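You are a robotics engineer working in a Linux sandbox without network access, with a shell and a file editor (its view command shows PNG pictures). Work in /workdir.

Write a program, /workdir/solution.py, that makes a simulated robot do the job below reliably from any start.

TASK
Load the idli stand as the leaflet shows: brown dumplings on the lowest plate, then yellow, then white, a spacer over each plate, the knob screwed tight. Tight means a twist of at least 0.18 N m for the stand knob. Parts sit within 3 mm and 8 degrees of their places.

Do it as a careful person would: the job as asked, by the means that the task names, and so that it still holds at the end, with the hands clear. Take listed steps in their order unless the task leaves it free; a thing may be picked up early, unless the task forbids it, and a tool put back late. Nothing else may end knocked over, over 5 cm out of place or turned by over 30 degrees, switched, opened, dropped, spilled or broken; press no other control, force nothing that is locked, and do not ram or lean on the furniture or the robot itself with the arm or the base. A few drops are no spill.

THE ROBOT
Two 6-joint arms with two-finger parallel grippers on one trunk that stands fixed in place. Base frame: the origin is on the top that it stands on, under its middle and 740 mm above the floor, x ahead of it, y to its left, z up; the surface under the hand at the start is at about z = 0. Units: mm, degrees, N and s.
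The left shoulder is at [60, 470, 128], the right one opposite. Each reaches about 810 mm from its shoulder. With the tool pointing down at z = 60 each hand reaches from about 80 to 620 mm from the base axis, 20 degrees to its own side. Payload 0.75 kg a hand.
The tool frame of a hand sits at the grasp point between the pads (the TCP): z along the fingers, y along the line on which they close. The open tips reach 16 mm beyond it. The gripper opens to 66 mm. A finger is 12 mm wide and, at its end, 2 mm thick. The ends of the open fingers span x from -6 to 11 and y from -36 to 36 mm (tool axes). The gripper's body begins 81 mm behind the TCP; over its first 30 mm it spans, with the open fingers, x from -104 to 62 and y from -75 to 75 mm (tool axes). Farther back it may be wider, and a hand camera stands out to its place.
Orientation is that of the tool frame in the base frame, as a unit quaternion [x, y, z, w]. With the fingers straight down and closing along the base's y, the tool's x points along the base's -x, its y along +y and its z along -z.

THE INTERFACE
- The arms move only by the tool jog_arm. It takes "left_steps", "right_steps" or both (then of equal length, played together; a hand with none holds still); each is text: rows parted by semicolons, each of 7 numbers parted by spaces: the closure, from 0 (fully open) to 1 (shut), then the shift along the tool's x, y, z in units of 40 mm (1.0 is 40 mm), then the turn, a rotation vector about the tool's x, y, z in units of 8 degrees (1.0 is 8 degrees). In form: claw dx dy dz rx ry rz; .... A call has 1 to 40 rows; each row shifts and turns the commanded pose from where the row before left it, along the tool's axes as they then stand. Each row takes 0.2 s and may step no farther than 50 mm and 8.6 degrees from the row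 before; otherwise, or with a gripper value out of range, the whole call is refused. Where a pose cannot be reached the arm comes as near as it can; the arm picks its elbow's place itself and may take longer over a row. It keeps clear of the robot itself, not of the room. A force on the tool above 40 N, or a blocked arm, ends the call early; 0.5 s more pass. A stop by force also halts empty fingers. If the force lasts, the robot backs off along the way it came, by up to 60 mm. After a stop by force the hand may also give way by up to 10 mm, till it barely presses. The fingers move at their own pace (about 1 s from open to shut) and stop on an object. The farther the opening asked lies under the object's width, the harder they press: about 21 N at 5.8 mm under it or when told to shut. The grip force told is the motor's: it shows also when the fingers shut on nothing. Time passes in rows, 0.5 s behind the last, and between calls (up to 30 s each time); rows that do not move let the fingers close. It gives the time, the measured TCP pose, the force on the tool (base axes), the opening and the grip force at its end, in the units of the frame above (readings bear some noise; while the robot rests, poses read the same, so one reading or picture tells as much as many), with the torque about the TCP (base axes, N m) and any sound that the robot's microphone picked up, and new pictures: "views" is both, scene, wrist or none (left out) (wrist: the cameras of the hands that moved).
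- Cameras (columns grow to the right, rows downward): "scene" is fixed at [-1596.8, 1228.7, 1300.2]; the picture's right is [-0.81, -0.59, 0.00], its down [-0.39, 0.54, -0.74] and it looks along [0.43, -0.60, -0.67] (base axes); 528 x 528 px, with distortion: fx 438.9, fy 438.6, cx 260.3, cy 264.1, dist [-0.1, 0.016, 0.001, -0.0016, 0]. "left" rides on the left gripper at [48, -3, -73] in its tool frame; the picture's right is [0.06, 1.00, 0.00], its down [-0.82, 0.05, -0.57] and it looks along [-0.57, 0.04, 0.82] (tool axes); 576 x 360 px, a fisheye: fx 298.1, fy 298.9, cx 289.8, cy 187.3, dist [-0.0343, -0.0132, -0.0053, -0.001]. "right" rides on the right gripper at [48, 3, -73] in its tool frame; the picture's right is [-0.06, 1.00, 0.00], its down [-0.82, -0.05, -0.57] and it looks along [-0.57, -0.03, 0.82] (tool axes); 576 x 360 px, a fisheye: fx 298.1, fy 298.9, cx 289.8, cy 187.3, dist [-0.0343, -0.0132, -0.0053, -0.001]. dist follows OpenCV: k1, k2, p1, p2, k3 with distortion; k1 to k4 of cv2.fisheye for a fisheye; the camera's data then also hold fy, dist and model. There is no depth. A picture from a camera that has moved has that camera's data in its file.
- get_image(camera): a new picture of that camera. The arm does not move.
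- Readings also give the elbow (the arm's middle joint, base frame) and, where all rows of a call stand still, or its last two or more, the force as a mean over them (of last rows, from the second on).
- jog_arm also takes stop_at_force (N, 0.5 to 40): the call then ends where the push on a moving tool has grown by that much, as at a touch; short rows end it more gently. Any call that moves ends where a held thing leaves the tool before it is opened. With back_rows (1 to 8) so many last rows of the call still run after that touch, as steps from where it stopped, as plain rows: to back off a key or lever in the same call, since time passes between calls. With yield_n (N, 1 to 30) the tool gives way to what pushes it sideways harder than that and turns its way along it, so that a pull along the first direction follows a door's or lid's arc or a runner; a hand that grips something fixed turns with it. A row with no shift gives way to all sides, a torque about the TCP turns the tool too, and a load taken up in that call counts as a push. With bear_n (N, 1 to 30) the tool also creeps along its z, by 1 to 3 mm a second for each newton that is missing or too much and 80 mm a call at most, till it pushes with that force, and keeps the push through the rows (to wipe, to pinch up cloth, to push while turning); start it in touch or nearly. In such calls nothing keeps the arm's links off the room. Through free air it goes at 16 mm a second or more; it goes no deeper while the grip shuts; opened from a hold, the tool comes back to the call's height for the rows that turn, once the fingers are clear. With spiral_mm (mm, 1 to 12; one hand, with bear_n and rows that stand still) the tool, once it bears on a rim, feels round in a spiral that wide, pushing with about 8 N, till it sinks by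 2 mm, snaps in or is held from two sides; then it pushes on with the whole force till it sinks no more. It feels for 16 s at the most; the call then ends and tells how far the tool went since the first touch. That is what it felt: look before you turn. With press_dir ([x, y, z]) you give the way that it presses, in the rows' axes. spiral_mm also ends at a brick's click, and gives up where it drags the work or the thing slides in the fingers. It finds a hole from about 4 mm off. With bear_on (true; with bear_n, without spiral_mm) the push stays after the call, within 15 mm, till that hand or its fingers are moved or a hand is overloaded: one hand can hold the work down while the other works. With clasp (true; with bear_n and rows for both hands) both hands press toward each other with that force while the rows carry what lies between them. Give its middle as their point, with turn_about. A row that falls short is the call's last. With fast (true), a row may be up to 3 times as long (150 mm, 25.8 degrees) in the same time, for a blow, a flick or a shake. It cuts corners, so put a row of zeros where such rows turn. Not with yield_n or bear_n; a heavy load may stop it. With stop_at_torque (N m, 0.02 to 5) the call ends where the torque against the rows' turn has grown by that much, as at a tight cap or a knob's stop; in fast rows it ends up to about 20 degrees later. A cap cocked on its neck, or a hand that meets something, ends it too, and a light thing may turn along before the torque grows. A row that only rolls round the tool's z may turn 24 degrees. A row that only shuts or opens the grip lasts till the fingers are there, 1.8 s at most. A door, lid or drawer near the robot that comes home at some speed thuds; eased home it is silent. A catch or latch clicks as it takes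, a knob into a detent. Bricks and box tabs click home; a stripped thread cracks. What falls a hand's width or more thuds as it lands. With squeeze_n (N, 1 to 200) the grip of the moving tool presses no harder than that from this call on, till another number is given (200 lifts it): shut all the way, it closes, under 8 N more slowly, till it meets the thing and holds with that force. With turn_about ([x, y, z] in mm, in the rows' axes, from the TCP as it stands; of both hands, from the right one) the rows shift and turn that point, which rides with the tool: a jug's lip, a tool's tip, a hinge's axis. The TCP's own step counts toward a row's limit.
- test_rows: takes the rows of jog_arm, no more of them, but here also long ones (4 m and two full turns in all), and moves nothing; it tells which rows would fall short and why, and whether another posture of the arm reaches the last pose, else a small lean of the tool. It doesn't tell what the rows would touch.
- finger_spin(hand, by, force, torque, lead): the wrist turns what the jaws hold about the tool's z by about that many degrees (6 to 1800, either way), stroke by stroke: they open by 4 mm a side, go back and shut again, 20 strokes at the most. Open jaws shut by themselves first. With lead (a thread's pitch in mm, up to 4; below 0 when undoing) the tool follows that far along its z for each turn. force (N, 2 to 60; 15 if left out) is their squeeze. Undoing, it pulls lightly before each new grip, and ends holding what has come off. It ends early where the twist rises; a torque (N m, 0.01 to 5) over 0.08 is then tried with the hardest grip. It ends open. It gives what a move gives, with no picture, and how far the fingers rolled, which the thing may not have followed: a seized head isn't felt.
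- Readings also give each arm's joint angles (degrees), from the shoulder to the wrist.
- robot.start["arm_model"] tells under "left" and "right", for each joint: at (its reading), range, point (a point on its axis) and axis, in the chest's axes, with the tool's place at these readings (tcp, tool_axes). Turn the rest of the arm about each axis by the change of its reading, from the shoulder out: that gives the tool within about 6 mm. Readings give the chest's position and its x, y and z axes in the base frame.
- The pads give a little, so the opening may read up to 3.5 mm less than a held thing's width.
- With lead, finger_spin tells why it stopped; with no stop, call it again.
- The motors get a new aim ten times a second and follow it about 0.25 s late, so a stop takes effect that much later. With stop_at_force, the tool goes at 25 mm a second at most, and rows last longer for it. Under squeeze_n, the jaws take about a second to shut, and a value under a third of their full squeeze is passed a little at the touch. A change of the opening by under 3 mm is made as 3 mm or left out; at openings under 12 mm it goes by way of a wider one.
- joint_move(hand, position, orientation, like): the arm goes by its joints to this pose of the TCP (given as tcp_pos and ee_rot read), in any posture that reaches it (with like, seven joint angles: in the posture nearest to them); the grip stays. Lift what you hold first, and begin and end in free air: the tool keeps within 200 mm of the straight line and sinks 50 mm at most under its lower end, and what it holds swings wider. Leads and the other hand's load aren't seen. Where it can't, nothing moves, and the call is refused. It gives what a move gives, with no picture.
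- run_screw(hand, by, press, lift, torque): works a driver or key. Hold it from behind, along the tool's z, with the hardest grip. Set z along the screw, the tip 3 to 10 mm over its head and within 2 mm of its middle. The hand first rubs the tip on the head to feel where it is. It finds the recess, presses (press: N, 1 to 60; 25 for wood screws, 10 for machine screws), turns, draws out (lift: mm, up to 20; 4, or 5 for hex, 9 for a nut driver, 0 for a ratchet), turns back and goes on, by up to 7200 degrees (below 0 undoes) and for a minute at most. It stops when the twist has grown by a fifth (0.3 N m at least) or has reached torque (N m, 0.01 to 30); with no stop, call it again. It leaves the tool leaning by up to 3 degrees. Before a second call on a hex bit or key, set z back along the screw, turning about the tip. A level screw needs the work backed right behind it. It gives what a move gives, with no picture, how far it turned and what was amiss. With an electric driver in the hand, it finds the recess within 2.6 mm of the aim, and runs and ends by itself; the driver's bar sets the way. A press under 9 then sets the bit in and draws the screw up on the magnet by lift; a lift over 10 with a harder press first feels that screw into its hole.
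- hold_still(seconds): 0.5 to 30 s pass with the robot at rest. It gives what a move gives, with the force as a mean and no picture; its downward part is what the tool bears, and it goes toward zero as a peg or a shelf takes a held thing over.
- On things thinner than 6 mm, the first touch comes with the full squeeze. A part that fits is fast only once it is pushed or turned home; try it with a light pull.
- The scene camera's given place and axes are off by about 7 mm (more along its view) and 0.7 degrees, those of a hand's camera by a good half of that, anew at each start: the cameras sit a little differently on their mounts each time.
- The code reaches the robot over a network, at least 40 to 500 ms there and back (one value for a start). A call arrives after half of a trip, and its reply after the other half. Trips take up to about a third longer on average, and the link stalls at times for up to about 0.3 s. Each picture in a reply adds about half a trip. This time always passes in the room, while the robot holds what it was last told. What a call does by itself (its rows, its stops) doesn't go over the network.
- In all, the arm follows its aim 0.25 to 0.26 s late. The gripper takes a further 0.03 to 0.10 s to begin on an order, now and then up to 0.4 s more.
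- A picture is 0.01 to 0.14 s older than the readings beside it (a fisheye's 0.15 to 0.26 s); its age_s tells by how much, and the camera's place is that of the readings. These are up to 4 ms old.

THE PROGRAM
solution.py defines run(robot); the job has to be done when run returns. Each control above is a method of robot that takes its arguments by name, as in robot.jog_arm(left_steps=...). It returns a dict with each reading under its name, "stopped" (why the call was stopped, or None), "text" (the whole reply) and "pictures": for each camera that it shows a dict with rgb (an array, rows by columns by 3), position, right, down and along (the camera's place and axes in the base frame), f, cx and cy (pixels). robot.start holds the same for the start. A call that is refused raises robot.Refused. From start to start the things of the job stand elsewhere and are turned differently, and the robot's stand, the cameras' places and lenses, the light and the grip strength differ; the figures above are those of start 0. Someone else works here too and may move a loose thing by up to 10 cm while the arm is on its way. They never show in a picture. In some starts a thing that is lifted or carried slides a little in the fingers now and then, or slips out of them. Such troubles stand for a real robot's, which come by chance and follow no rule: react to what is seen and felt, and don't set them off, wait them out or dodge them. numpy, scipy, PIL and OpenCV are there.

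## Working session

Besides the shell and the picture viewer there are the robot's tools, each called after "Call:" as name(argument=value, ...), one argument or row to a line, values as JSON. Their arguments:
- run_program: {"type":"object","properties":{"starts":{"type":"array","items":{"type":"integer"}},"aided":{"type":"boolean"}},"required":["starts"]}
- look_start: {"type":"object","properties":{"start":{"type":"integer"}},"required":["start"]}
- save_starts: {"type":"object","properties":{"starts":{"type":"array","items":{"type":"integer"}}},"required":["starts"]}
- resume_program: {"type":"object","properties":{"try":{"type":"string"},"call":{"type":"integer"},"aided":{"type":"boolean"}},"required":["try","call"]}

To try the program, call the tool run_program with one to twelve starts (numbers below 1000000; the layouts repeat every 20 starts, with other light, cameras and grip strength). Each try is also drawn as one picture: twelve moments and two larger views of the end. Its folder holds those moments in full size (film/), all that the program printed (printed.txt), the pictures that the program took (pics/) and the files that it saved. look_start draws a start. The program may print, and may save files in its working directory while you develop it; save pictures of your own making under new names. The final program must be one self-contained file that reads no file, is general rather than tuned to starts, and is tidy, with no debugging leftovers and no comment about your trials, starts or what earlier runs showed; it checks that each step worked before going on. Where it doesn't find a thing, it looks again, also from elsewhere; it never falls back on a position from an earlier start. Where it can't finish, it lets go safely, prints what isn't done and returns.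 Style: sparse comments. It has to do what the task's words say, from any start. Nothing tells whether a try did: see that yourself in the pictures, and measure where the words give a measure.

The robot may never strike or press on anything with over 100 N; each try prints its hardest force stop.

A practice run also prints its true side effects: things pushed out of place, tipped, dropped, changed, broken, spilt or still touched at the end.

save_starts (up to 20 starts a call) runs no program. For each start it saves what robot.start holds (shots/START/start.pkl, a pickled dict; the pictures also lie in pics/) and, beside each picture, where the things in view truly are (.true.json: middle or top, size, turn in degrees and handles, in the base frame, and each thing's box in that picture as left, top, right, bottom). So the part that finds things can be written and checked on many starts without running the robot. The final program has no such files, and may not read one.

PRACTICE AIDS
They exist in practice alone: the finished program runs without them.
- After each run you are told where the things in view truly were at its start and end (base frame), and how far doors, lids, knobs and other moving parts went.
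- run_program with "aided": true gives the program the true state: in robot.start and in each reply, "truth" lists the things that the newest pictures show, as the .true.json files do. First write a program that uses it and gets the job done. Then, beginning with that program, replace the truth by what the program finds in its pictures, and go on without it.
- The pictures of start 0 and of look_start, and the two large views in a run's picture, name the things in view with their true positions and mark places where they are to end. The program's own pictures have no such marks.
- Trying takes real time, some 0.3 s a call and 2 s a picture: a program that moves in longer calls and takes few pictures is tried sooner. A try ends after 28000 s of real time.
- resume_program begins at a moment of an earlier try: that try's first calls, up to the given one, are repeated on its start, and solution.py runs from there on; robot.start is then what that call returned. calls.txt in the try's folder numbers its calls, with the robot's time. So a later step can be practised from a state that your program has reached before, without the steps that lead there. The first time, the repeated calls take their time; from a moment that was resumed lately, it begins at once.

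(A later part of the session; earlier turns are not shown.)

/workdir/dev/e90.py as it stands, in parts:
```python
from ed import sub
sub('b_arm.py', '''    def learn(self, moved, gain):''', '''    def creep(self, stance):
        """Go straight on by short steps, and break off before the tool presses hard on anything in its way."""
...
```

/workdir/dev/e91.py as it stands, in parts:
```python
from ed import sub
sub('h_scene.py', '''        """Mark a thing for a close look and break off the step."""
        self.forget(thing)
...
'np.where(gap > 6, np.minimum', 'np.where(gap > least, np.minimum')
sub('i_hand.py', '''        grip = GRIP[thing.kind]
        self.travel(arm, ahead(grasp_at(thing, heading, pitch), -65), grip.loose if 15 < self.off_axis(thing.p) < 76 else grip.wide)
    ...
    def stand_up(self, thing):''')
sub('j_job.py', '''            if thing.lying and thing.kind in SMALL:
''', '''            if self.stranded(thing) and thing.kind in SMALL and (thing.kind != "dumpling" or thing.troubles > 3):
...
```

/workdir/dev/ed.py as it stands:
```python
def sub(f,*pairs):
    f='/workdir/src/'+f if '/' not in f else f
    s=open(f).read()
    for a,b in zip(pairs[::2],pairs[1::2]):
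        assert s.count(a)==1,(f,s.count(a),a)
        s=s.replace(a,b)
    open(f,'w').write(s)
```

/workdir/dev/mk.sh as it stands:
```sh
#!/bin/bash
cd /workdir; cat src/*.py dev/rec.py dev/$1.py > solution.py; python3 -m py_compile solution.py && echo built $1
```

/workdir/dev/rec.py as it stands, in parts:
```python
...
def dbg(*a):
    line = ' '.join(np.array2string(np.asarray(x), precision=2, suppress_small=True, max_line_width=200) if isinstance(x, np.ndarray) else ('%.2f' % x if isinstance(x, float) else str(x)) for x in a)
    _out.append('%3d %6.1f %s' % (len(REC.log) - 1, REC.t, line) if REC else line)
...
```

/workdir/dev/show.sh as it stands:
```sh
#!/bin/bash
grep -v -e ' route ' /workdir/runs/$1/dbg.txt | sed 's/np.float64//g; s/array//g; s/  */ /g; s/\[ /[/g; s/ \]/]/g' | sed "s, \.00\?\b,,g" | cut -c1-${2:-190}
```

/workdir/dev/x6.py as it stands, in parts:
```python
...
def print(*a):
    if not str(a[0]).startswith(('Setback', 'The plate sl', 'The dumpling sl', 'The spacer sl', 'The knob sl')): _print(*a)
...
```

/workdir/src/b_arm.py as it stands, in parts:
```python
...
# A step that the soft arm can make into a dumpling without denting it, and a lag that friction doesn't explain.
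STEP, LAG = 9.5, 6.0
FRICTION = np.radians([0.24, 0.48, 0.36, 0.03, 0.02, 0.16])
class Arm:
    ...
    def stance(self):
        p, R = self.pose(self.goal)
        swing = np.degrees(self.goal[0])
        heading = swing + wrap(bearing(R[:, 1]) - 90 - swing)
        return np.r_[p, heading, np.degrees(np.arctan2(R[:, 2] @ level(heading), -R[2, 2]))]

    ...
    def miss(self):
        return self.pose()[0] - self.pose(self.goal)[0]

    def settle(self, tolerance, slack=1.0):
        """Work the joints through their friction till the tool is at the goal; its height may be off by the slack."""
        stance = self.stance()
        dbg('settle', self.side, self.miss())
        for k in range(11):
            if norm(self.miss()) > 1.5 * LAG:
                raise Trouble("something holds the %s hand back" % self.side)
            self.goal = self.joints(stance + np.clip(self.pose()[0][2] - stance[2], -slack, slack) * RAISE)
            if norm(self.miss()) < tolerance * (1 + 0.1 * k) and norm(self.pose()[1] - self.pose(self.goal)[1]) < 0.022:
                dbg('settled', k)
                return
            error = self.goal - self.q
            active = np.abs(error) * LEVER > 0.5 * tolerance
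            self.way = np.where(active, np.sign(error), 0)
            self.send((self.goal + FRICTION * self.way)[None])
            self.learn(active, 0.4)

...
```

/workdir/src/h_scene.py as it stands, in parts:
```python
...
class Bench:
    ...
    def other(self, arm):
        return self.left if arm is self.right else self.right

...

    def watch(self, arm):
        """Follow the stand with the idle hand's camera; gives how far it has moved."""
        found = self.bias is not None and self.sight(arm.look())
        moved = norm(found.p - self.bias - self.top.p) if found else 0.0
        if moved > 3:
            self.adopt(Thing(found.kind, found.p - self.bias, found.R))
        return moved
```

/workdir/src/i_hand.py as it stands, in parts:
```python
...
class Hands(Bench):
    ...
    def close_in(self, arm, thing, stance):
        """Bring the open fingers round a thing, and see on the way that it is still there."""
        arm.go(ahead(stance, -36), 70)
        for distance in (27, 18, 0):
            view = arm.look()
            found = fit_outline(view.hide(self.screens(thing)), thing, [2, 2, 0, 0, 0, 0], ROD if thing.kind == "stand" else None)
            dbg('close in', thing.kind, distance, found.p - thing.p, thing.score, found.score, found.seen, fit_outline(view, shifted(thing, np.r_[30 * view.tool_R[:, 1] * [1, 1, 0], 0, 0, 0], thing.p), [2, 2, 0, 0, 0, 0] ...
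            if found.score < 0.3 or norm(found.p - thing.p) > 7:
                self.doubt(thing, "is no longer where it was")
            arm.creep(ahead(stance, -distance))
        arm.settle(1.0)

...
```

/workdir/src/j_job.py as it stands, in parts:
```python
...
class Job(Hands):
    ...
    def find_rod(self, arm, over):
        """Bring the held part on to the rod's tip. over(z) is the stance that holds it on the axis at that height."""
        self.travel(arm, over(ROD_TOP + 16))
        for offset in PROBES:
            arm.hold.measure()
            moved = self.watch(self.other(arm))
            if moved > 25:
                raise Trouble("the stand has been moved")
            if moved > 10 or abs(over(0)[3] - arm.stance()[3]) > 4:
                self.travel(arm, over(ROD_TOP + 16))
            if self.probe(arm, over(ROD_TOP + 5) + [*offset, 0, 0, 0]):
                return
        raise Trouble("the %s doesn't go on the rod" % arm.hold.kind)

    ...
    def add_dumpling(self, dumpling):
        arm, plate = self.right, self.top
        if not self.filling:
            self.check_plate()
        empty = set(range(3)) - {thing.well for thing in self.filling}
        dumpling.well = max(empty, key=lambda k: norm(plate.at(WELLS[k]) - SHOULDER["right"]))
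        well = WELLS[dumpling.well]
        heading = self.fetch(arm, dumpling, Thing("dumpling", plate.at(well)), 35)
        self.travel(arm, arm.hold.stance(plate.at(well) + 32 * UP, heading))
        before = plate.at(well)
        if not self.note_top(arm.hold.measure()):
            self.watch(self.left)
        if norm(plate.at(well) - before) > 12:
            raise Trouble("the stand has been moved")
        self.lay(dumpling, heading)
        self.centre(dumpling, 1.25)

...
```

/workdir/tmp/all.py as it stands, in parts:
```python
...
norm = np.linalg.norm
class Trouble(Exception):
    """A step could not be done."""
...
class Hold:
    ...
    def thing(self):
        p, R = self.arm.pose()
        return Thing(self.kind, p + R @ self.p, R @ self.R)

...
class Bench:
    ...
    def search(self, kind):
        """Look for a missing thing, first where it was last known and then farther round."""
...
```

```bash
cd /workdir/dev && cat ../runs/048_start303/printed.txt; ./show.sh 048_start303 200 | grep -E "small|examine|stand up|leave|SETBACK|probe|inhand|sight right" | head -40; ./mk.sh x3
```

```text
 12 1047.0 small 0.82
 12 1047.0 examine knob [403.17 -303. 3.5] 3 [414.4 -306.99 10.67] 3.58 52.00 -198.98 0.82 [3.98 -0.02 -0.13] T(-0.8 0.0 0.3 t52)
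 12 1047.0 stand up knob 52.00 -198.98 26.40 -20.00 52 [400. -300. 4.] 20.00 0
 32 1082.3 inhand knob [-1.44 0.23 -1.13] [-0.01 0. -2.67] 0.66 0.66 T(-1.9 0.4 -0.4 t52)
 35 1088.3 inhand knob [-0. -0.55 0.74] [0. -0. 0.05] 0.66 0.66 T(-2.2 -0.7 1.3 t6)
 38 1094.5 leave knob [399.83 -300.16 5.52] miss [-0.09 -0.12 -0.] T(-1.9 -0.9 2.0 t6)
 50 1114.8 small 0.84
 50 1114.8 examine knob [399.83 -300.16 5.52] 3 [398.08 -301.54 4.76] 4.76 0.00 20.90 0.84 [4.25 0.01 -0.06] T?
 53 1122.3 sight right plate [-0.19 0.38 0.] 0.76 0.99 102.79 12 0.40 T(-0.2 -0.5 0.0 y0 t0)
 74 1152.9 inhand knob [0. -0.38 0.71] [-0. 0. -1.92] 0.72 0.72 T(-1.0 -0.2 0.3 t1)
 78 1160.7 inhand knob [-0.01 0.62 0.1] [-0. 0. -1.68] 0.69 0.69 T(-0.5 -0.8 1.1 t1)
 86 1172.2 probe 14 [0.8 0.12 2.87] 176.38 T(-1.1 -0.8 1.1 t0) T(-0.2 -0.5 0.0 t0)
 87 1176.5 leave knob [-0.13 -2.34 -1.17] miss [-0.49 -1.79 2.34] T(-1.0 0.8 0.7 t0)
 94 1191.3 sight right plate [-0.94 -1.79 0.] 0.75 0.99 101.93 12 0.25 T(-0.3 -0.8 0.0 y0 t0)
187 1416.7 sight right plate [-1.79 -4.21 0.] 0.76 1.00 127.95 12 0.36 T(-0.4 -0.5 0.0 y0 t0)
211 1451.4 sight right plate [-0.99 -1.2 0.] 0.74 0.99 97.15 12 -0.18 T(-0.4 -0.3 0.0 y-0 t0)
236 1485.7 sight right plate [-1.1 -2.06 0.] 0.70 0.99 75.24 11 0.07 T(-0.2 -0.3 0.0 y-0 t0)
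279 1560.2 sight right plate [-0.6 -0.66 0.] 0.71 0.99 73.45 11 0.22 T(-0.5 0.4 0.0 y1 t0)
286 1573.0 sight right plate [0.09 0.4 0.] 0.53 0.66 73.64 8 0.22 T(-0.7 -0.0 0.0 y0 t0)
291 1581.5 sight right plate [-0.08 -0.36 0.] 0.65 0.87 73.43 8 0.21 T(-0.6 0.4 0.0 y1 t0)
295 1590.7 sight right plate [0.12 0.16 0.] 0.48 0.65 73.64 8 0.14 T(-0.8 0.2 0.0 y0 t0)
299 1598.1 sight right plate [-0.18 0.09 0.] 0.72 0.98 73.52 11 0.37 T(-0.5 0.1 0.0 y0 t0)
304 1604.6 sight right plate [0.03 0.01 0.] 0.65 1.00 73.47 9 0.87 T(-0.5 0.1 0.0 y1 t0)
built x3
```

Call:
run_program(
  starts=[303,306,307,310,311,312],
  aided=true,
)

```text
start 303: the program ran to its end; ended at 1722 s after 997 calls; force stops 0; side effects: none; picture: runs/049_start303/film.png
truly, at the start (base frame, mm): idli stand middle [400.0, -3.0, 92.0], turned -71.0 degrees; idli plate middle [302.0, 184.0, 18.0], turned -89.0 degrees; brown dumpling middle [268.0, -150.0, 23.0], turned -90.0 degrees; brown dumpling middle [337.0, -225.0, 23.0], turned -90.0 degrees; brown dumpling middle [406.0, -300.0, 23.0], turned -90.0 degrees; idli plate middle [299.0, 348.0, 18.0], turned -89.0 degrees; brass spacer middle [475.0, -188.0, 15.0], turned -90.0 degrees; yellow dumpling middle [337.0, -150.0, 23.0], turned -90.0 degrees; yellow dumpling middle [406.0, -225.0, 23.0], turned -90.0 degrees; yellow dumpling middle [268.0, -300.0, 23.0], turned -90.0 degrees; idli plate middle [442.0, 268.0, 18.0], turned -89.0 degrees; brass spacer middle [475.0, -243.0, 15.0], turned -90.0 degrees; white dumpling middle [406.0, -150.0, 23.0], turned -90.0 degrees; white dumpling middle [268.0, -225.0, 23.0], turned -90.0 degrees; white dumpling middle [337.0, -300.0, 23.0], turned -90.0 degrees; stand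 knob middle [475.0, -308.0, 16.0], turned -90.0 degrees
truly, at the end (base frame, mm): idli stand middle [289.0, -33.0, 92.0], turned 159.0 degrees; idli plate middle [289.0, -33.0, 34.0], turned -118.0 degrees; brown dumpling middle [252.0, -14.0, 41.0], turned 102.0 degrees; idli plate middle [289.0, -33.0, 134.0], turned -123.0 degrees; yellow dumpling middle [290.0, 6.0, 91.0], turned 151.0 degrees; idli plate middle [289.0, -34.0, 84.0], turned 178.0 degrees; brass spacer middle [289.0, -33.0, 159.0], turned 128.0 degrees; white dumpling middle [288.0, -74.0, 141.0], turned 152.0 degrees; white dumpling middle [325.0, -15.0, 141.0], turned 91.0 degrees; white dumpling middle [255.0, -12.0, 141.0], turned -169.0 degrees; stand knob middle [289.0, -33.0, 181.0], turned 112.0 degrees; green tray middle [371.0, 267.0, 7.0], turned -89.0 degrees; blue tray middle [370.0, -225.0, 7.0], turned -90.0 degrees
The stand is loaded, and its knob is tightened with 0.36 N m.

start 306: the program ran to its end; ended at 1632 s after 1053 calls; force stops 0; side effects: none; picture: runs/049_start306/film.png
truly, at the start (base frame, mm): idli stand middle [309.0, 34.0, 92.0], turned -89.0 degrees; idli plate middle [251.0, 201.0, 18.0], turned -89.0 degrees; brass spacer middle [425.0, -133.0, 15.0], turned -90.0 degrees; brown dumpling middle [218.0, -150.0, 23.0], turned -90.0 degrees; brown dumpling middle [287.0, -225.0, 23.0], turned -90.0 degrees; brown dumpling middle [356.0, -300.0, 23.0], turned -90.0 degrees; idli plate middle [248.0, 365.0, 18.0], turned -89.0 degrees; brass spacer middle [425.0, -188.0, 15.0], turned -90.0 degrees; yellow dumpling middle [287.0, -150.0, 23.0], turned -90.0 degrees; yellow dumpling middle [356.0, -225.0, 23.0], turned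 -90.0 degrees; yellow dumpling middle [218.0, -300.0, 23.0], turned -90.0 degrees; idli plate middle [391.0, 286.0, 18.0], turned -89.0 degrees; brass spacer middle [425.0, -243.0, 15.0], turned -90.0 degrees; white dumpling middle [356.0, -150.0, 23.0], turned -90.0 degrees; white dumpling middle [218.0, -225.0, 23.0], turned -90.0 degrees; white dumpling middle [287.0, -300.0, 23.0], turned -90.0 degrees
truly, at the end (base frame, mm): idli stand middle [292.0, -32.0, 92.0], turned -150.0 degrees; idli plate middle [292.0, -32.0, 34.0], turned -125.0 degrees; brown dumpling middle [259.0, -9.0, 41.0], turned 131.0 degrees; idli plate middle [292.0, -32.0, 134.0], turned -127.0 degrees; yellow dumpling middle [298.0, 9.0, 91.0], turned 154.0 degrees; idli plate middle [292.0, -31.0, 84.0], turned 53.0 degrees; brass spacer middle [292.0, -31.0, 159.0], turned -159.0 degrees; white dumpling middle [329.0, -16.0, 141.0], turned 147.0 degrees; white dumpling middle [287.0, -73.0, 141.0], turned -86.0 degrees; white dumpling middle [259.0, -7.0, 141.0], turned -152.0 degrees; stand knob middle [292.0, -32.0, 181.0], turned 111.0 degrees; green tray middle [320.0, 284.0, 7.0], turned -89.0 degrees; blue tray middle [320.0, -225.0, 7.0], turned -90.0 degrees
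Setback: the dumpling is no longer where it was
The stand is loaded, and its knob is tightened with 0.37 N m.

start 307: the program ran to its end; ended at 1258 s after 943 calls; force stops 0; side effects: none; picture: runs/049_start307/film.png
truly, at the start (base frame, mm): idli stand middle [308.0, -72.0, 92.0], turned -87.0 degrees; idli plate middle [249.0, 113.0, 18.0], turned -90.0 degrees; brown dumpling middle [216.0, -249.0, 23.0], turned -90.0 degrees; brown dumpling middle [285.0, -324.0, 23.0], turned -90.0 degrees; brown dumpling middle [355.0, -398.0, 23.0], turned -90.0 degrees; idli plate middle [249.0, 277.0, 18.0], turned -90.0 degrees; brass spacer middle [423.0, -286.0, 15.0], turned -90.0 degrees; yellow dumpling middle [285.0, -249.0, 23.0], turned -90.0 degrees; yellow dumpling middle [354.0, -323.0, 23.0], turned -90.0 degrees; yellow dumpling middle [217.0, -399.0, 23.0], turned -90.0 degrees; idli plate middle [391.0, 195.0, 18.0], turned -90.0 degrees; brass spacer middle [423.0, -341.0, 15.0], turned -90.0 degrees; white dumpling middle [354.0, -248.0, 23.0], turned -90.0 degrees; white dumpling middle [216.0, -324.0, 23.0], turned -90.0 degrees; white dumpling middle [286.0, -399.0, 23.0], turned -90.0 degrees; stand knob middle [424.0, -406.0, 16.0], turned -90.0 degrees
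truly, at the end (base frame, mm): idli stand middle [309.0, -78.0, 92.0], turned -99.0 degrees; idli plate middle [310.0, -78.0, 34.0], turned -12.0 degrees; brown dumpling middle [278.0, -51.0, 41.0], turned -38.0 degrees; idli plate middle [309.0, -77.0, 134.0], turned -14.0 degrees; yellow dumpling middle [318.0, -39.0, 91.0], turned 121.0 degrees; yellow dumpling middle [339.0, -105.0, 91.0], turned -3.0 degrees; idli plate middle [309.0, -78.0, 84.0], turned -73.0 degrees; brass spacer middle [309.0, -78.0, 159.0], turned -127.0 degrees; white dumpling middle [348.0, -66.0, 141.0], turned -94.0 degrees; white dumpling middle [279.0, -49.0, 141.0], turned -163.0 degrees; white dumpling middle [298.0, -118.0, 141.0], turned -52.0 degrees; stand knob middle [309.0, -78.0, 181.0], turned -162.0 degrees; blue tray middle [318.0, -324.0, 7.0], turned -90.0 degrees; green tray middle [320.0, 195.0, 7.0], turned -90.0 degrees; leaflet middle [571.0, -85.0, 133.0], turned -90.0 degrees; yellow tray middle [155.0, 690.0, 18.0], turned -90.0 degrees
Setback: the dumpling is not where it was
The stand is loaded, and its knob is tightened with 0.35 N m.

start 310: the program ran to its end; ended at 1400 s after 1043 calls; force stops 0; side effects: none; picture: runs/049_start310/film.png
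truly, at the start (base frame, mm): idli stand middle [327.0, 39.0, 92.0], turned -85.0 degrees; idli plate middle [249.0, 213.0, 18.0], turned -90.0 degrees; brass spacer middle [424.0, -169.0, 15.0], turned -91.0 degrees; brown dumpling middle [217.0, -182.0, 23.0], turned -91.0 degrees; brown dumpling middle [285.0, -258.0, 23.0], turned -91.0 degrees; brown dumpling middle [352.0, -334.0, 23.0], turned -91.0 degrees; idli plate middle [249.0, 377.0, 18.0], turned -90.0 degrees; brass spacer middle [423.0, -224.0, 15.0], turned -91.0 degrees; yellow dumpling middle [286.0, -183.0, 23.0], turned -91.0 degrees; yellow dumpling middle [354.0, -259.0, 23.0], turned -91.0 degrees; yellow dumpling middle [214.0, -332.0, 23.0], turned -91.0 degrees; idli plate middle [391.0, 295.0, 18.0], turned -90.0 degrees; brass spacer middle [422.0, -279.0, 15.0], turned -91.0 degrees; white dumpling middle [355.0, -184.0, 23.0], turned -91.0 degrees; white dumpling middle [216.0, -257.0, 23.0], turned -91.0 degrees; white dumpling middle [283.0, -333.0, 23.0], turned -91.0 degrees
truly, at the end (base frame, mm): idli stand middle [298.0, -62.0, 92.0], turned 156.0 degrees; idli plate middle [298.0, -62.0, 34.0], turned -120.0 degrees; brown dumpling middle [263.0, -41.0, 41.0], turned 87.0 degrees; idli plate middle [298.0, -62.0, 134.0], turned -123.0 degrees; yellow dumpling middle [298.0, -23.0, 91.0], turned 64.0 degrees; idli plate middle [298.0, -63.0, 84.0], turned 179.0 degrees; brass spacer middle [298.0, -62.0, 159.0], turned 148.0 degrees; white dumpling middle [296.0, -103.0, 141.0], turned 120.0 degrees; white dumpling middle [335.0, -44.0, 141.0], turned -141.0 degrees; white dumpling middle [263.0, -40.0, 141.0], turned -177.0 degrees; stand knob middle [298.0, -62.0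, 181.0], turned -34.0 degrees; green tray middle [320.0, 295.0, 7.0], turned -90.0 degrees; blue tray middle [318.0, -259.0, 7.0], turned -91.0 degrees
The stand is loaded, and its knob is tightened with 0.35 N m.

start 311: the program ran to its end; ended at 1235 s after 936 calls; force stops 0; side effects: none; picture: runs/049_start311/film.png
truly, at the start (base frame, mm): idli stand middle [306.0, 42.0, 92.0], turned -90.0 degrees; idli plate middle [249.0, 210.0, 18.0], turned -89.0 degrees; brass spacer middle [425.0, -133.0, 15.0], turned -90.0 degrees; brown dumpling middle [218.0, -150.0, 23.0], turned -90.0 degrees; brown dumpling middle [287.0, -225.0, 23.0], turned -90.0 degrees; brown dumpling middle [356.0, -300.0, 23.0], turned -90.0 degrees; idli plate middle [247.0, 374.0, 18.0], turned -89.0 degrees; brass spacer middle [425.0, -188.0, 15.0], turned -90.0 degrees; yellow dumpling middle [287.0, -150.0, 23.0], turned -90.0 degrees; yellow dumpling middle [356.0, -225.0, 23.0], turned -90.0 degrees; yellow dumpling middle [218.0, -300.0, 23.0], turned -90.0 degrees; idli plate middle [390.0, 294.0, 18.0], turned -89.0 degrees; brass spacer middle [425.0, -243.0, 15.0], turned -90.0 degrees; white dumpling middle [356.0, -150.0, 23.0], turned -90.0 degrees; white dumpling middle [218.0, -225.0, 23.0], turned -90.0 degrees; white dumpling middle [287.0, -300.0, 23.0], turned -90.0 degrees
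truly, at the end (base frame, mm): idli stand middle [289.0, -35.0, 92.0], turned -155.0 degrees; idli plate middle [289.0, -36.0, 34.0], turned -125.0 degrees; brown dumpling middle [255.0, -13.0, 41.0], turned 94.0 degrees; idli plate middle [288.0, -35.0, 134.0], turned -126.0 degrees; yellow dumpling middle [293.0, 5.0, 91.0], turned 160.0 degrees; yellow dumpling middle [251.0, -49.0, 91.0], turned 144.0 degrees; idli plate middle [289.0, -35.0, 84.0], turned 172.0 degrees; brass spacer middle [288.0, -35.0, 159.0], turned -163.0 degrees; white dumpling middle [327.0, -18.0, 141.0], turned 143.0 degrees; white dumpling middle [285.0, -75.0, 141.0], turned 140.0 degrees; white dumpling middle [257.0, -9.0, 141.0], turned -142.0 degrees; stand knob middle [289.0, -35.0, 181.0], turned -174.0 degrees; green tray middle [319.0, 293.0, 7.0], turned -89.0 degrees; blue tray middle [320.0, -225.0, 7.0], turned -90.0 degrees
The stand is loaded, and its knob is tightened with 0.36 N m.

start 312: the program ran to its end; ended at 1680 s after 1165 calls; force stops 0; side effects: none; picture: runs/049_start312/film.png
truly, at the start (base frame, mm): idli stand middle [363.0, -41.0, 92.0], turned -97.0 degrees; idli plate middle [303.0, 176.0, 18.0], turned -90.0 degrees; brass spacer middle [475.0, -183.0, 15.0], turned -90.0 degrees; brown dumpling middle [268.0, -200.0, 23.0], turned -90.0 degrees; brown dumpling middle [337.0, -275.0, 23.0], turned -90.0 degrees; brown dumpling middle [406.0, -350.0, 23.0], turned -90.0 degrees; idli plate middle [302.0, 341.0, 18.0], turned -90.0 degrees; brass spacer middle [475.0, -238.0, 15.0], turned -90.0 degrees; yellow dumpling middle [337.0, -200.0, 23.0], turned -90.0 degrees; yellow dumpling middle [406.0, -275.0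, 23.0], turned -90.0 degrees; yellow dumpling middle [268.0, -350.0, 23.0], turned -90.0 degrees; idli plate middle [445.0, 259.0, 18.0], turned -90.0 degrees; brass spacer middle [475.0, -293.0, 15.0], turned -90.0 degrees; white dumpling middle [406.0, -200.0, 23.0], turned -90.0 degrees; white dumpling middle [268.0, -275.0, 23.0], turned -90.0 degrees; white dumpling middle [337.0, -350.0, 23.0], turned -90.0 degrees
truly, at the end (base frame, mm): idli stand middle [326.0, -76.0, 92.0], turned 151.0 degrees; idli plate middle [326.0, -75.0, 34.0], turned -118.0 degrees; brown dumpling middle [289.0, -55.0, 41.0], turned 83.0 degrees; idli plate middle [327.0, -76.0, 134.0], turned -121.0 degrees; brass spacer middle [327.0, -76.0, 159.0], turned 7.0 degrees; yellow dumpling middle [325.0, -36.0, 91.0], turned 152.0 degrees; idli plate middle [326.0, -76.0, 84.0], turned -178.0 degrees; white dumpling middle [326.0, -117.0, 141.0], turned 174.0 degrees; white dumpling middle [363.0, -57.0, 141.0], turned 99.0 degrees; white dumpling middle [293.0, -55.0, 141.0], turned -165.0 degrees; stand knob middle [326.0, -76.0, 181.0], turned 37.0 degrees; blue tray middle [370.0, -275.0, 7.0], turned -90.0 degrees; green tray middle [374.0, 259.0, 7.0], turned -90.0 degrees
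Setback: the right arm can't make a straight move
The stand is loaded, and its knob is tightened with 0.38 N m.
```

```bash
cd /workdir/dev; cat > t84.py <<'E'
import re,glob,sys,numpy as np
np.set_printoptions(precision=2,suppress=True,linewidth=200)
C={};L={};S={}
num=r'(-?[\d.]+)'
for f in [f for r in sys.argv[1:] for f in sorted(glob.glob(f'/workdir/runs/{r}_*/dbg.txt'))]:
    lines=open(f).read().split('\n')
    for i,l in enumerate(lines):
        m=re.search(r'close in (\w+) (\d+) \[(.*?)\] '+' '.join([num]*4),l)
        if m: C.setdefault((m[1],int(m[2])),[]).append([np.linalg.norm(np.array(m[3].split(),float)),*map(float,m.groups()[3:])])
        m=re.search(r'creep (\w+) '+num,l)
        if m:
            L.setdefault(m[1],[]).append(float(m[2]))
            if float(m[2])>3.8: print(f.split('/')[-2],l[:90],'|',lines[i-1][11:60])
        m=re.search(r' settle (\w+) \[(.*?)\]',l)
        if m:
            d=np.linalg.norm(np.array(m[2].split(),float)); S.setdefault(m[1],[]).append(d)
            if d>5.5: print(f.split('/')[-2],l[:90],'|',lines[i+2][11:60])
for k,v in sorted(C.items()):
    v=np.array(v); r=v[:,2]/v[:,1]; a=v[:,4]/v[:,1]
    print(k,len(v),'shift max',np.sort(v[:,0])[-2:],'score',np.sort(v[:,2])[:4],np.median(v[:,2]).round(2),'ratio',np.sort(r)[:4],'seen',v[:,3].min(),'| absent',np.percentile(v[:,4],[50,90,100]),'ratio',np.percentile(a,[50,90,100]))
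for k,v in L.items(): print('lag',k,len(v),np.percentile(v,[0,1,50,99,100]))
for k,v in S.items(): print('settle',k,len(v),np.percentile(v,[50,90,99,100]))
E
python3 t84.py 049; for s in 306 307 312; do ./show.sh 049_start$s 200 | grep -B7 -A3 SETBACK; echo; done
```

```text
049_start303 164  289.7 creep right 4.39 [1.22 0.77 4.37] | creep right 1.43 [ 0.82 -0.05  1.42]
049_start303 200  350.8 creep right 3.96 [-0.62  0.92  3.96] | creep right 2.67 [-0.82  0.8   2.67]
049_start306 830 1229.4 settle right [-0.98  1.51 -5.35] | probe 14 [ 0.02 -0.22  6.23] 181.15 T(-0.3 -2.1 2
049_start310 157  214.3 creep right 4.25 [0.84 0.75 4.25] | creep right -0.49 [ 0.48 -0.01 -0.49]
049_start311 269  355.1 settle right [-0.02 -0.86  5.7 ] | probe 14 [-0.47 -0.25  1.29] 177.79 T(-0.3 -0.1 -
049_start311 311  405.6 settle left [ 1.22 -0.92 -5.3 ] | probe 14 [-0.18 -0.79 -3.14] 171.62 T(1.6 0.2 0.4
049_start312 176  260.6 creep right 5.02 [0.58 1.28 5.14] | creep right 2.65 [-0.09  0.63  2.81]
049_start312 337  493.9 settle left [ 1.41 -0.88 -7.06] | probe 14 [0.2  0.31 3.63] 177.53 T(-0.2 0.3 0.5 y
049_start312 748 1040.5 settle left [ 0.49 -0.82 -8.33] | probe 14 [ 0.6  -0.53  5.08] 178.61 T(-0.5 0.3 0.
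('dumpling', 0) 69 shift max [2.95 3.71] score [0.44 0.45 0.6  0.62] 0.72 ratio [0.65 0.66 0.77 0.78] seen 1.0 | absent [0.27 0.36 0.57] ratio [0.32 0.45 0.61]
('dumpling', 18) 69 shift max [2.18 2.73] score [0.44 0.55 0.61 0.63] 0.76 ratio [0.66 0.8  0.8  0.83] seen 1.0 | absent [0.27 0.36 0.56] ratio [0.32 0.44 0.58]
('dumpling', 27) 70 shift max [3.17 6.11] score [0.22 0.44 0.62 0.62] 0.78 ratio [0.27 0.66 0.86 0.87] seen 1.0 | absent [0.27 0.37 0.61] ratio [0.32 0.45 0.67]
('knob', 0) 6 shift max [0.98 1.07] score [0.6  0.61 0.63 0.66] 0.64 ratio [0.82 0.85 0.86 0.86] seen 1.0 | absent [0.21 0.23 0.25] ratio [0.29 0.31 0.31]
('knob', 18) 6 shift max [0.48 0.88] score [0.63 0.63 0.64 0.68] 0.66 ratio [0.88 0.89 0.89 0.9 ] seen 1.0 | absent [0.2  0.22 0.24] ratio [0.27 0.3  0.31]
('knob', 27) 6 shift max [0.49 0.79] score [0.64 0.67 0.67 0.69] 0.68 ratio [0.9  0.9  0.92 0.93] seen 1.0 | absent [0.22 0.24 0.26] ratio [0.3  0.33 0.33]
('plate', 0) 18 shift max [0.56 0.65] score [0.5  0.53 0.53 0.54] 0.64 ratio [0.79 0.81 0.84 0.84] seen 0.62 | absent [0.15 0.18 0.2 ] ratio [0.23 0.27 0.31]
('plate', 18) 18 shift max [0.5  0.64] score [0.53 0.56 0.56 0.58] 0.63 ratio [0.85 0.88 0.88 0.89] seen 0.67 | absent [0.15 0.17 0.2 ] ratio [0.23 0.26 0.31]
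('plate', 27) 18 shift max [0.66 0.69] score [0.55 0.57 0.57 0.6 ] 0.65 ratio [0.89 0.89 0.9  0.91] seen 0.71 | absent [0.15 0.18 0.19] ratio [0.22 0.26 0.3 ]
('spacer', 0) 19 shift max [0.65 0.75] score [0.8  0.82 0.85 0.86] 0.9 ratio [0.94 0.95 0.97 0.98] seen 1.0 | absent [0.25 0.33 0.36] ratio [0.29 0.37 0.39]
('spacer', 18) 19 shift max [0.53 0.54] score [0.81 0.82 0.84 0.84] 0.91 ratio [0.95 0.95 0.98 0.98] seen 1.0 | absent [0.26 0.32 0.33] ratio [0.3  0.35 0.36]
('spacer', 27) 19 shift max [0.64 0.75] score [0.81 0.83 0.84 0.84] 0.91 ratio [0.95 0.97 0.97 0.98] seen 1.0 | absent [0.21 0.27 0.33] ratio [0.24 0.31 0.38]
('stand', 0) 5 shift max [2.71 2.74] score [0.75 0.76 0.78 0.79] 0.78 ratio [0.91 0.93 0.95 1.01] seen 1.0 | absent [0.26 0.34 0.38] ratio [0.32 0.41 0.46]
('stand', 18) 5 shift max [1.8  2.52] score [0.73 0.77 0.77 0.78] 0.77 ratio [0.91 0.94 0.97 1.05] seen 1.0 | absent [0.28 0.35 0.35] ratio [0.33 0.43 0.43]
('stand', 27) 5 shift max [0.69 1.05] score [0.74 0.75 0.77 0.78] 0.77 ratio [0.9  0.91 1.   1.02] seen 1.0 | absent [0.25 0.36 0.36] ratio [0.29 0.43 0.44]
lag right 653 [-8.48 -4.51  0.23  3.51  5.02]
lag left 72 [-2.55 -2.19  0.17  1.43  1.96]
settle right 278 [1.31 3.09 5.12 5.76]
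settle left 43 [1.33 4.27 7.91 8.38]
122 190.9 leave plate [-0.27 -1.56 1.36] miss [-0.16 -1.33 1.4] T(-0.3 -0.6 -0.4 y-0 t0)
124 195.4 SNAP 124 2
129 203.3 sight right plate [-0.13 -1.67 0.] 0.71 1.00 149.52 12 0.60 T(-0.4 -0.5 0.0 y-1 t0)
131 205.2 sight left plate [0.57 -0.31 0.] 0.57 1.00 149.64 11 0.80 T(-1.0 -0.2 0.0 y-1 t0)
131 205.2 choose right dumpling 15.50 8.03 45.00 50.00 -5
136 212.4 refind dumpling [0.33 0.01 0.] 0.82 1.00 T(-0.1 -0.0 0.3 t0)
139 216.3 close in dumpling 27 [-0.16 6.11 0.] 0.82 0.22 1.00 0.42 T(-5.9 -36.1 0.3 t0)
139 216.3 SETBACK the dumpling is no longer where it was 
144 224.9 sight left plate [0.78 -0.23 0.] 0.57 1.00 149.68 10 -0.87 T(-1.2 -0.2 0.0 y-1 t0)
144 224.9 SNAP 144 2
154 240.0 small 0.29

303 400.8 inhand plate [-0.27 0.35 -0.21] [-0.01 0.24 -0.02] 0.53 0.53 T(0.6 0.4 -0.1 y0 t1)
304 402.8 leave plate [0.42 -1.52 1.07] miss [0.35 -1.44 6.79] T(0.3 1.0 -0.1 y-0 t1)
306 405.7 SNAP 306 7
312 414.4 sight right plate [0.56 -0.74 0.] 0.69 1.00 29.74 12 -0.10 T(0.1 0.2 0.0 y-0 t0)
314 415.7 sight left plate [-0.91 -0.4 0.] 0.52 1.00 29.73 9 -0.66 T(1.0 0.6 0.0 y-0 t0)
314 415.7 choose right dumpling 15.15 13.50 45.00 -75.00 10
318 420.5 refind dumpling [0.52 -3.22 0.] 0.13 1.00 T(-59.2 15.4 0.3 t0)
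318 420.5 SETBACK the dumpling is not where it was 
323 427.4 sight left plate [-0.48 -0.58 0.] 0.53 1.00 29.70 10 -0.38 T(0.6 0.8 0.0 y-0 t0)
323 427.4 SNAP 323 7
333 440.0 small 0.21

560 786.6 sight left plate [-0.08 0.5 0.] 0.58 1.00 -95.02 5 1.36 T(0.3 -0.0 0.0 y-0 t0)
561 789.3 settle right [1.59 -0.26 2.46]
562 790.2 settled 1
563 791.9 probe 14 [0.15 1.1 8.28] 184.87 T(-0.1 0.3 -0.9 t5) T(0.3 0.6 1.0 t1)
564 793.2 probe 19 [0.68 2. 13.49] 185.14 T(0.2 0.3 -0.1 t5) T(0.3 1.6 1.0 t1)
567 796.2 inhand spacer [2.04 0.33 -2.42] [0. 12.65 -0.] 0.74 0.71 T(0.5 1.4 0.3 t3)
569 797.8 sight left plate [-0.06 0.91 0.] 0.58 1.00 -95.14 None None T(0.4 -0.4 0.0 y-0 t0)
569 797.8 SETBACK the right arm can't make a straight move 
574 809.4 inhand spacer [-1.86 -0.13 1.97] [-0. -10.35 0.] 0.82 0.74 T(-0.4 -1.6 0.3 t1)
575 811.1 creep right 2.00 [0.61 2.96 2.07]
576 812.4 creep right 0.05 [-0. 1.69 0.1]
```

```bash
cd /workdir/dev && ./show.sh 049_start312 160 | grep -B6 -A5 "creep right 5.02"; echo; ./show.sh 049_start310 160 | grep -B5 -A5 "creep right 4.25"; echo; for s in 303 306 307 310 311 312; do ./show.sh 049_start$s 160 | grep -B3 -A2 -E "creep right -([5-9]|4\.[5-9])"; done; for s in 303 306 307 310 311 312; do ./show.sh 049_start$s 160 | grep -E "RESULT" | awk '{printf "%s ", $0 ~ /./ ? $(NF-5)","$(NF-4) : ""}'; echo; done
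```

```text
168 251.1 close in dumpling 27 [-0.13 -0.2 0.] 0.77 0.73 1.00 0.16 T(0.3 -0.5 0.5 t3)
169 252.9 creep right -4.04 [0.71 -1.69 -4.48]
171 254.1 close in dumpling 18 [-0. 0. 0.] 0.77 0.72 1.00 0.17 T(0.2 -0.7 0.5 t3)
172 256.0 creep right -0.70 [-0.04 -0.43 -0.74]
174 257.2 close in dumpling 0 [0.01 0.28 0.] 0.77 0.67 1.00 0.13 T(0.2 -0.9 0.5 t3)
175 259.1 creep right 2.65 [-0.09 0.63 2.81]
176 260.6 creep right 5.02 [0.58 1.28 5.14]
176 260.6 settle right [0.58 1.28 5.14]
180 264.3 settled 4
181 266.7 shut 31.80 [-0.63 0.28 -0.21]
183 269.5 creep right -2.81 [1.12 -0.2 -2.95]
184 270.9 creep right -1.93 [-0.15 -0.26 -1.98]

148 201.1 inhand dumpling [-0.38 0.37 1.57] [-0. -0. -0.] 0.75 0.75 T(-0.4 -0.4 1.9 t0)
154 210.4 inhand dumpling [0.45 0.9 -0.77] [-0. -0. 0.] 0.64 0.64 T(-0.5 0.1 1.7 t1)
154 210.4 sight right plate [0.12 0.53 0.] 0.56 0.74 89.80 8 0.07 T(0.3 0.2 0.0 y-1 t0)
155 211.9 creep right -4.51 [0.77 -0.17 -4.51]
156 213.1 creep right -0.49 [0.48 -0.01 -0.49]
157 214.3 creep right 4.25 [0.84 0.75 4.25]
158 215.4 creep right 3.77 [0.29 0.34 3.77]
158 215.4 settle right [0.29 0.34 3.77]
159 216.6 settled 1
159 216.6 leave dumpling [-0.16 -0.08 3.17] miss [-0.14 -0.04 0.] T(-0.1 0.0 1.7 t0)
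163 220.6 sight right plate [0.01 -0.21 0.] 0.62 0.77 89.90 7 -0.13 T(-0.2 0.2 0.0 y-1 t3)

191 294.7 inhand dumpling [-0.66 -0.91 2.48] [0. 0. -0.] 0.63 0.63 T(0.0 0.1 1.0 t0)
196 305.8 inhand dumpling [-0.49 -0.21 0.48] [0. -0. -0.] 0.57 0.57 T(-1.3 0.0 2.3 t1)
196 305.8 sight right plate [0.64 0.04 0.] 0.51 0.66 149.71 None None T(-0.6 -0.9 0.0 y-1 t0)
197 307.8 creep right -8.48 [-1.64 -0.75 -8.49]
198 309.2 creep right -3.33 [-0.89 0.18 -3.33]
199 310.6 creep right -0.47 [-0.54 0.69 -0.47]
--
395 612.2 inhand dumpling [0.12 -0.05 1.15] [0. -0. 0.] 0.52 0.52 T(0.2 -0.8 0.4 t0)
395 612.2 sight right plate [-0.08 -0.53 0.] 0.61 0.54 -150.47 None None T(0.1 0.1 0.0 y-1 t0)
396 614.1 creep right 0.47 [1.37 0.5 0.46]
397 615.5 creep right -6.55 [0.4 -0.16 -6.55]
398 616.9 creep right -2.41 [-0.4 -0.97 -2.39]
399 618.4 creep right -3.21 [-0.27 0.71 -3.22]
--
471 717.9 settle right [-0.94 -0.46 0.53]
472 718.9 settled 1
473 720.7 shut 32.80 [1.03 0.14 -0.02]
475 723.8 creep right -5.58 [0.35 -1.6 -5.45]
476 725.2 creep right 0.71 [0.75 -0.21 0.73]
476 725.2 settle right [0.75 -0.21 0.73]
--
713 1061.5 inhand dumpling [-0.68 -0.58 1.49] [-0. 0. 0.] 0.73 0.73 T(-0.6 -0.1 1.0 t1)
717 1069.2 inhand dumpling [-0.4 0.27 1.08] [0. -0. 0.] 0.56 0.56 T(-0.2 -1.2 3.3 t0)
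717 1069.2 sight right plate [-0.18 0.47 0.] 0.55 0.68 -92.24 6 -0.20 T(-0.6 0.1 0.0 y0 t1)
718 1071.2 creep right -4.98 [0.23 0.28 -4.97]
719 1072.6 creep right -4.50 [0.35 0.71 -4.49]
720 1074.1 creep right -6.01 [0.27 0.53 -6.]
721 1075.5 creep right -3.20 [-0.2 -0.04 -3.21]
721 1075.5 settle right [-0.2 -0.04 -3.21]
148 201.1 inhand dumpling [-0.38 0.37 1.57] [-0. -0. -0.] 0.75 0.75 T(-0.4 -0.4 1.9 t0)
154 210.4 inhand dumpling [0.45 0.9 -0.77] [-0. -0. 0.] 0.64 0.64 T(-0.5 0.1 1.7 t1)
154 210.4 sight right plate [0.12 0.53 0.] 0.56 0.74 89.80 8 0.07 T(0.3 0.2 0.0 y-1 t0)
155 211.9 creep right -4.51 [0.77 -0.17 -4.51]
156 213.1 creep right -0.49 [0.48 -0.01 -0.49]
157 214.3 creep right 4.25 [0.84 0.75 4.25]
359 462.7 creep right 3.16 [1.32 0.76 3.14]
360 463.9 creep right -3.90 [0.71 -0.79 -3.86]
361 465.0 creep right 1.82 [1.07 -0.06 1.83]
362 466.5 creep right -4.51 [0.84 -1.4 -4.45]
362 466.5 settle right [0.84 -1.4 -4.45]
366 469.6 settled 4
385 560.5 inhand dumpling [-0.07 0.66 -0.18] [0. -0. -0.] 0.62 0.62 T(-0.7 -0.6 1.0 t0)
385 560.5 sight right plate [-0.12 0.49 0.] 0.47 0.58 -96.08 None None T(0.3 -0.7 0.0 y-0 t0)
386 562.3 creep right -0.36 [1.03 0.71 -0.38]
387 563.6 creep right -4.90 [0.26 -0.11 -4.91]
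388 564.9 creep right -0.95 [0.59 0.43 -0.97]
389 566.2 creep right 2.83 [0.82 1.07 2.81]
-1.0,-1.0 -0.4,0.4 -0.6,0.6 1.9,1.2 -0.1,-0.8 -2.8,0.3 0.5,2.0 0.9,0.9 -0.8,2.3 0.1,1.1 -0.2,0.7 -0.8,0.2 -0.5,-0.6 0.4,-1.3 1.1,-0.1 
-1.0,0.0 -0.1,1.1 0.9,-0.1 1.1,-0.9 0.1,0.1 1.1,-0.1 0.1,-0.1 2.4,1.0 1.4,1.0 0.4,-0.0 -0.4,-1.0 0.2,-1.3 0.2,0.2 -0.7,-0.0 -0.0,-0.3 -0.3,0.3 
-0.5,-0.5 -0.5,-1.5 1.0,0.0 -1.0,-1.0 -1.1,1.1 -0.1,-1.1 0.1,0.1 0.1,-1.1 0.1,-0.1 -1.3,1.0 -0.3,-1.0 -0.4,-0.3 -0.5,-0.5 -1.1,-1.2 
0.1,2.1 -0.5,1.5 0.5,0.5 -0.3,1.0 -0.9,2.1 0.3,-1.0 -1.1,-0.9 1.9,-0.1 0.5,0.4 0.5,0.4 1.4,0.7 0.8,1.3 -0.6,-1.0 0.5,-0.6 -0.6,-0.3 0.1,-0.1 
0.0,0.0 -0.5,0.5 0.5,-0.5 0.8,-0.2 1.8,0.3 -0.2,-0.7 -1.6,-0.0 0.3,1.0 1.9,0.1 0.9,0.9 1.5,0.3 1.3,0.8 2.2,1.9 
-0.5,-1.7 -1.5,0.3 0.2,-1.1 -1.7,-0.2 -1.0,-0.7 -0.7,0.7 1.5,-0.4 0.2,0.2 0.5,1.3 0.5,0.3 1.2,0.9 0.4,0.5 0.1,-0.9 1.1,-0.1 -0.3,-0.0 
```

```bash
cd /workdir/dev && cat > e92.py <<'E'
from ed import sub
sub('b_arm.py', 'STEP, LAG = 9.5, 6.0', 'STEP, LAG = 9.5, 7.0',
'''        stance = self.stance()
        dbg('settle', self.side, self.miss())
        for k in range(11):
            if norm(self.miss()) > 1.5 * LAG:
                raise Trouble("something holds the %s hand back" % self.side)
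''', '''        stance, pressed = self.stance(), 0.0
        dbg('settle', self.side, self.miss())
        for k in range(11):
''',
'''            error = self.goal - self.q
''', '''            if pressed + self.miss()[2] > STEP + 2:
                raise Trouble("something holds the %s hand up" % self.side)
            pressed += 0.4 * self.miss()[2]
            dbg('pressed', pressed / 0.4, k) if pressed > 4 else None
            error = self.goal - self.q
''')
sub('i_hand.py', 'if found.score < 0.3 or norm', 'if found.score < 0.55 * thing.score or norm')
sub('h_scene.py', '''    def watch(self, arm):
        """Follow the stand with the idle hand's camera; gives how far it has moved."""
''', '''    def watch(self, arm, most):
        """Follow the stand with the idle hand's camera; gives how far it has moved, and breaks off if that is too far."""
''', '''found.p - self.bias, found.R))
''', '''found.p - self.bias, found.R))
        dbg('watch', moved)
        if moved > most:
            raise Trouble("the stand has been moved")
''')
sub('j_job.py', '''            moved = self.watch(self.other(arm))
            if moved > 25:
                raise Trouble("the stand has been moved")
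            if moved > 10 or abs''', '''            if self.watch(self.other(arm), 25) > 10 or abs''',
'''[*offset, 0, 0, 0]):
''', '''[*offset, 0, 0, 0]):
                self.watch(self.other(arm), 12)
''', 'self.watch(self.left)', 'self.watch(self.left, 12)')
E
python3 e92.py; grep -n "def settle" -A22 ../src/b_arm.py; ./mk.sh x6
```

```text
119:    def settle(self, tolerance, slack=1.0):
120-        """Work the joints through their friction till the tool is at the goal; its height may be off by the slack."""
121-        stance, pressed = self.stance(), 0.0
122-        dbg('settle', self.side, self.miss())
123-        for k in range(11):
124-            self.goal = self.joints(stance + np.clip(self.pose()[0][2] - stance[2], -slack, slack) * RAISE)
125-            if norm(self.miss()) < tolerance * (1 + 0.1 * k) and norm(self.pose()[1] - self.pose(self.goal)[1]) < 0.022:
126-                dbg('settled', k)
127-                return
128-            if pressed + self.miss()[2] > STEP + 2:
129-                raise Trouble("something holds the %s hand up" % self.side)
130-            pressed += 0.4 * self.miss()[2]
131-            dbg('pressed', pressed / 0.4, k) if pressed > 4 else None
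132-            error = self.goal - self.q
133-            active = np.abs(error) * LEVER > 0.5 * tolerance
134-            self.way = np.where(active, np.sign(error), 0)
135-            self.send((self.goal + FRICTION * self.way)[None])
136-            self.learn(active, 0.4)
137-
138-    def roll(self, angle):
139-        """Turn the wrist alone; gives the twist about the vertical that it then feels."""
140-        step = np.radians([0, 0, 0, 0, 0, angle])
141-        self.goal = self.goal + step
built x6
```

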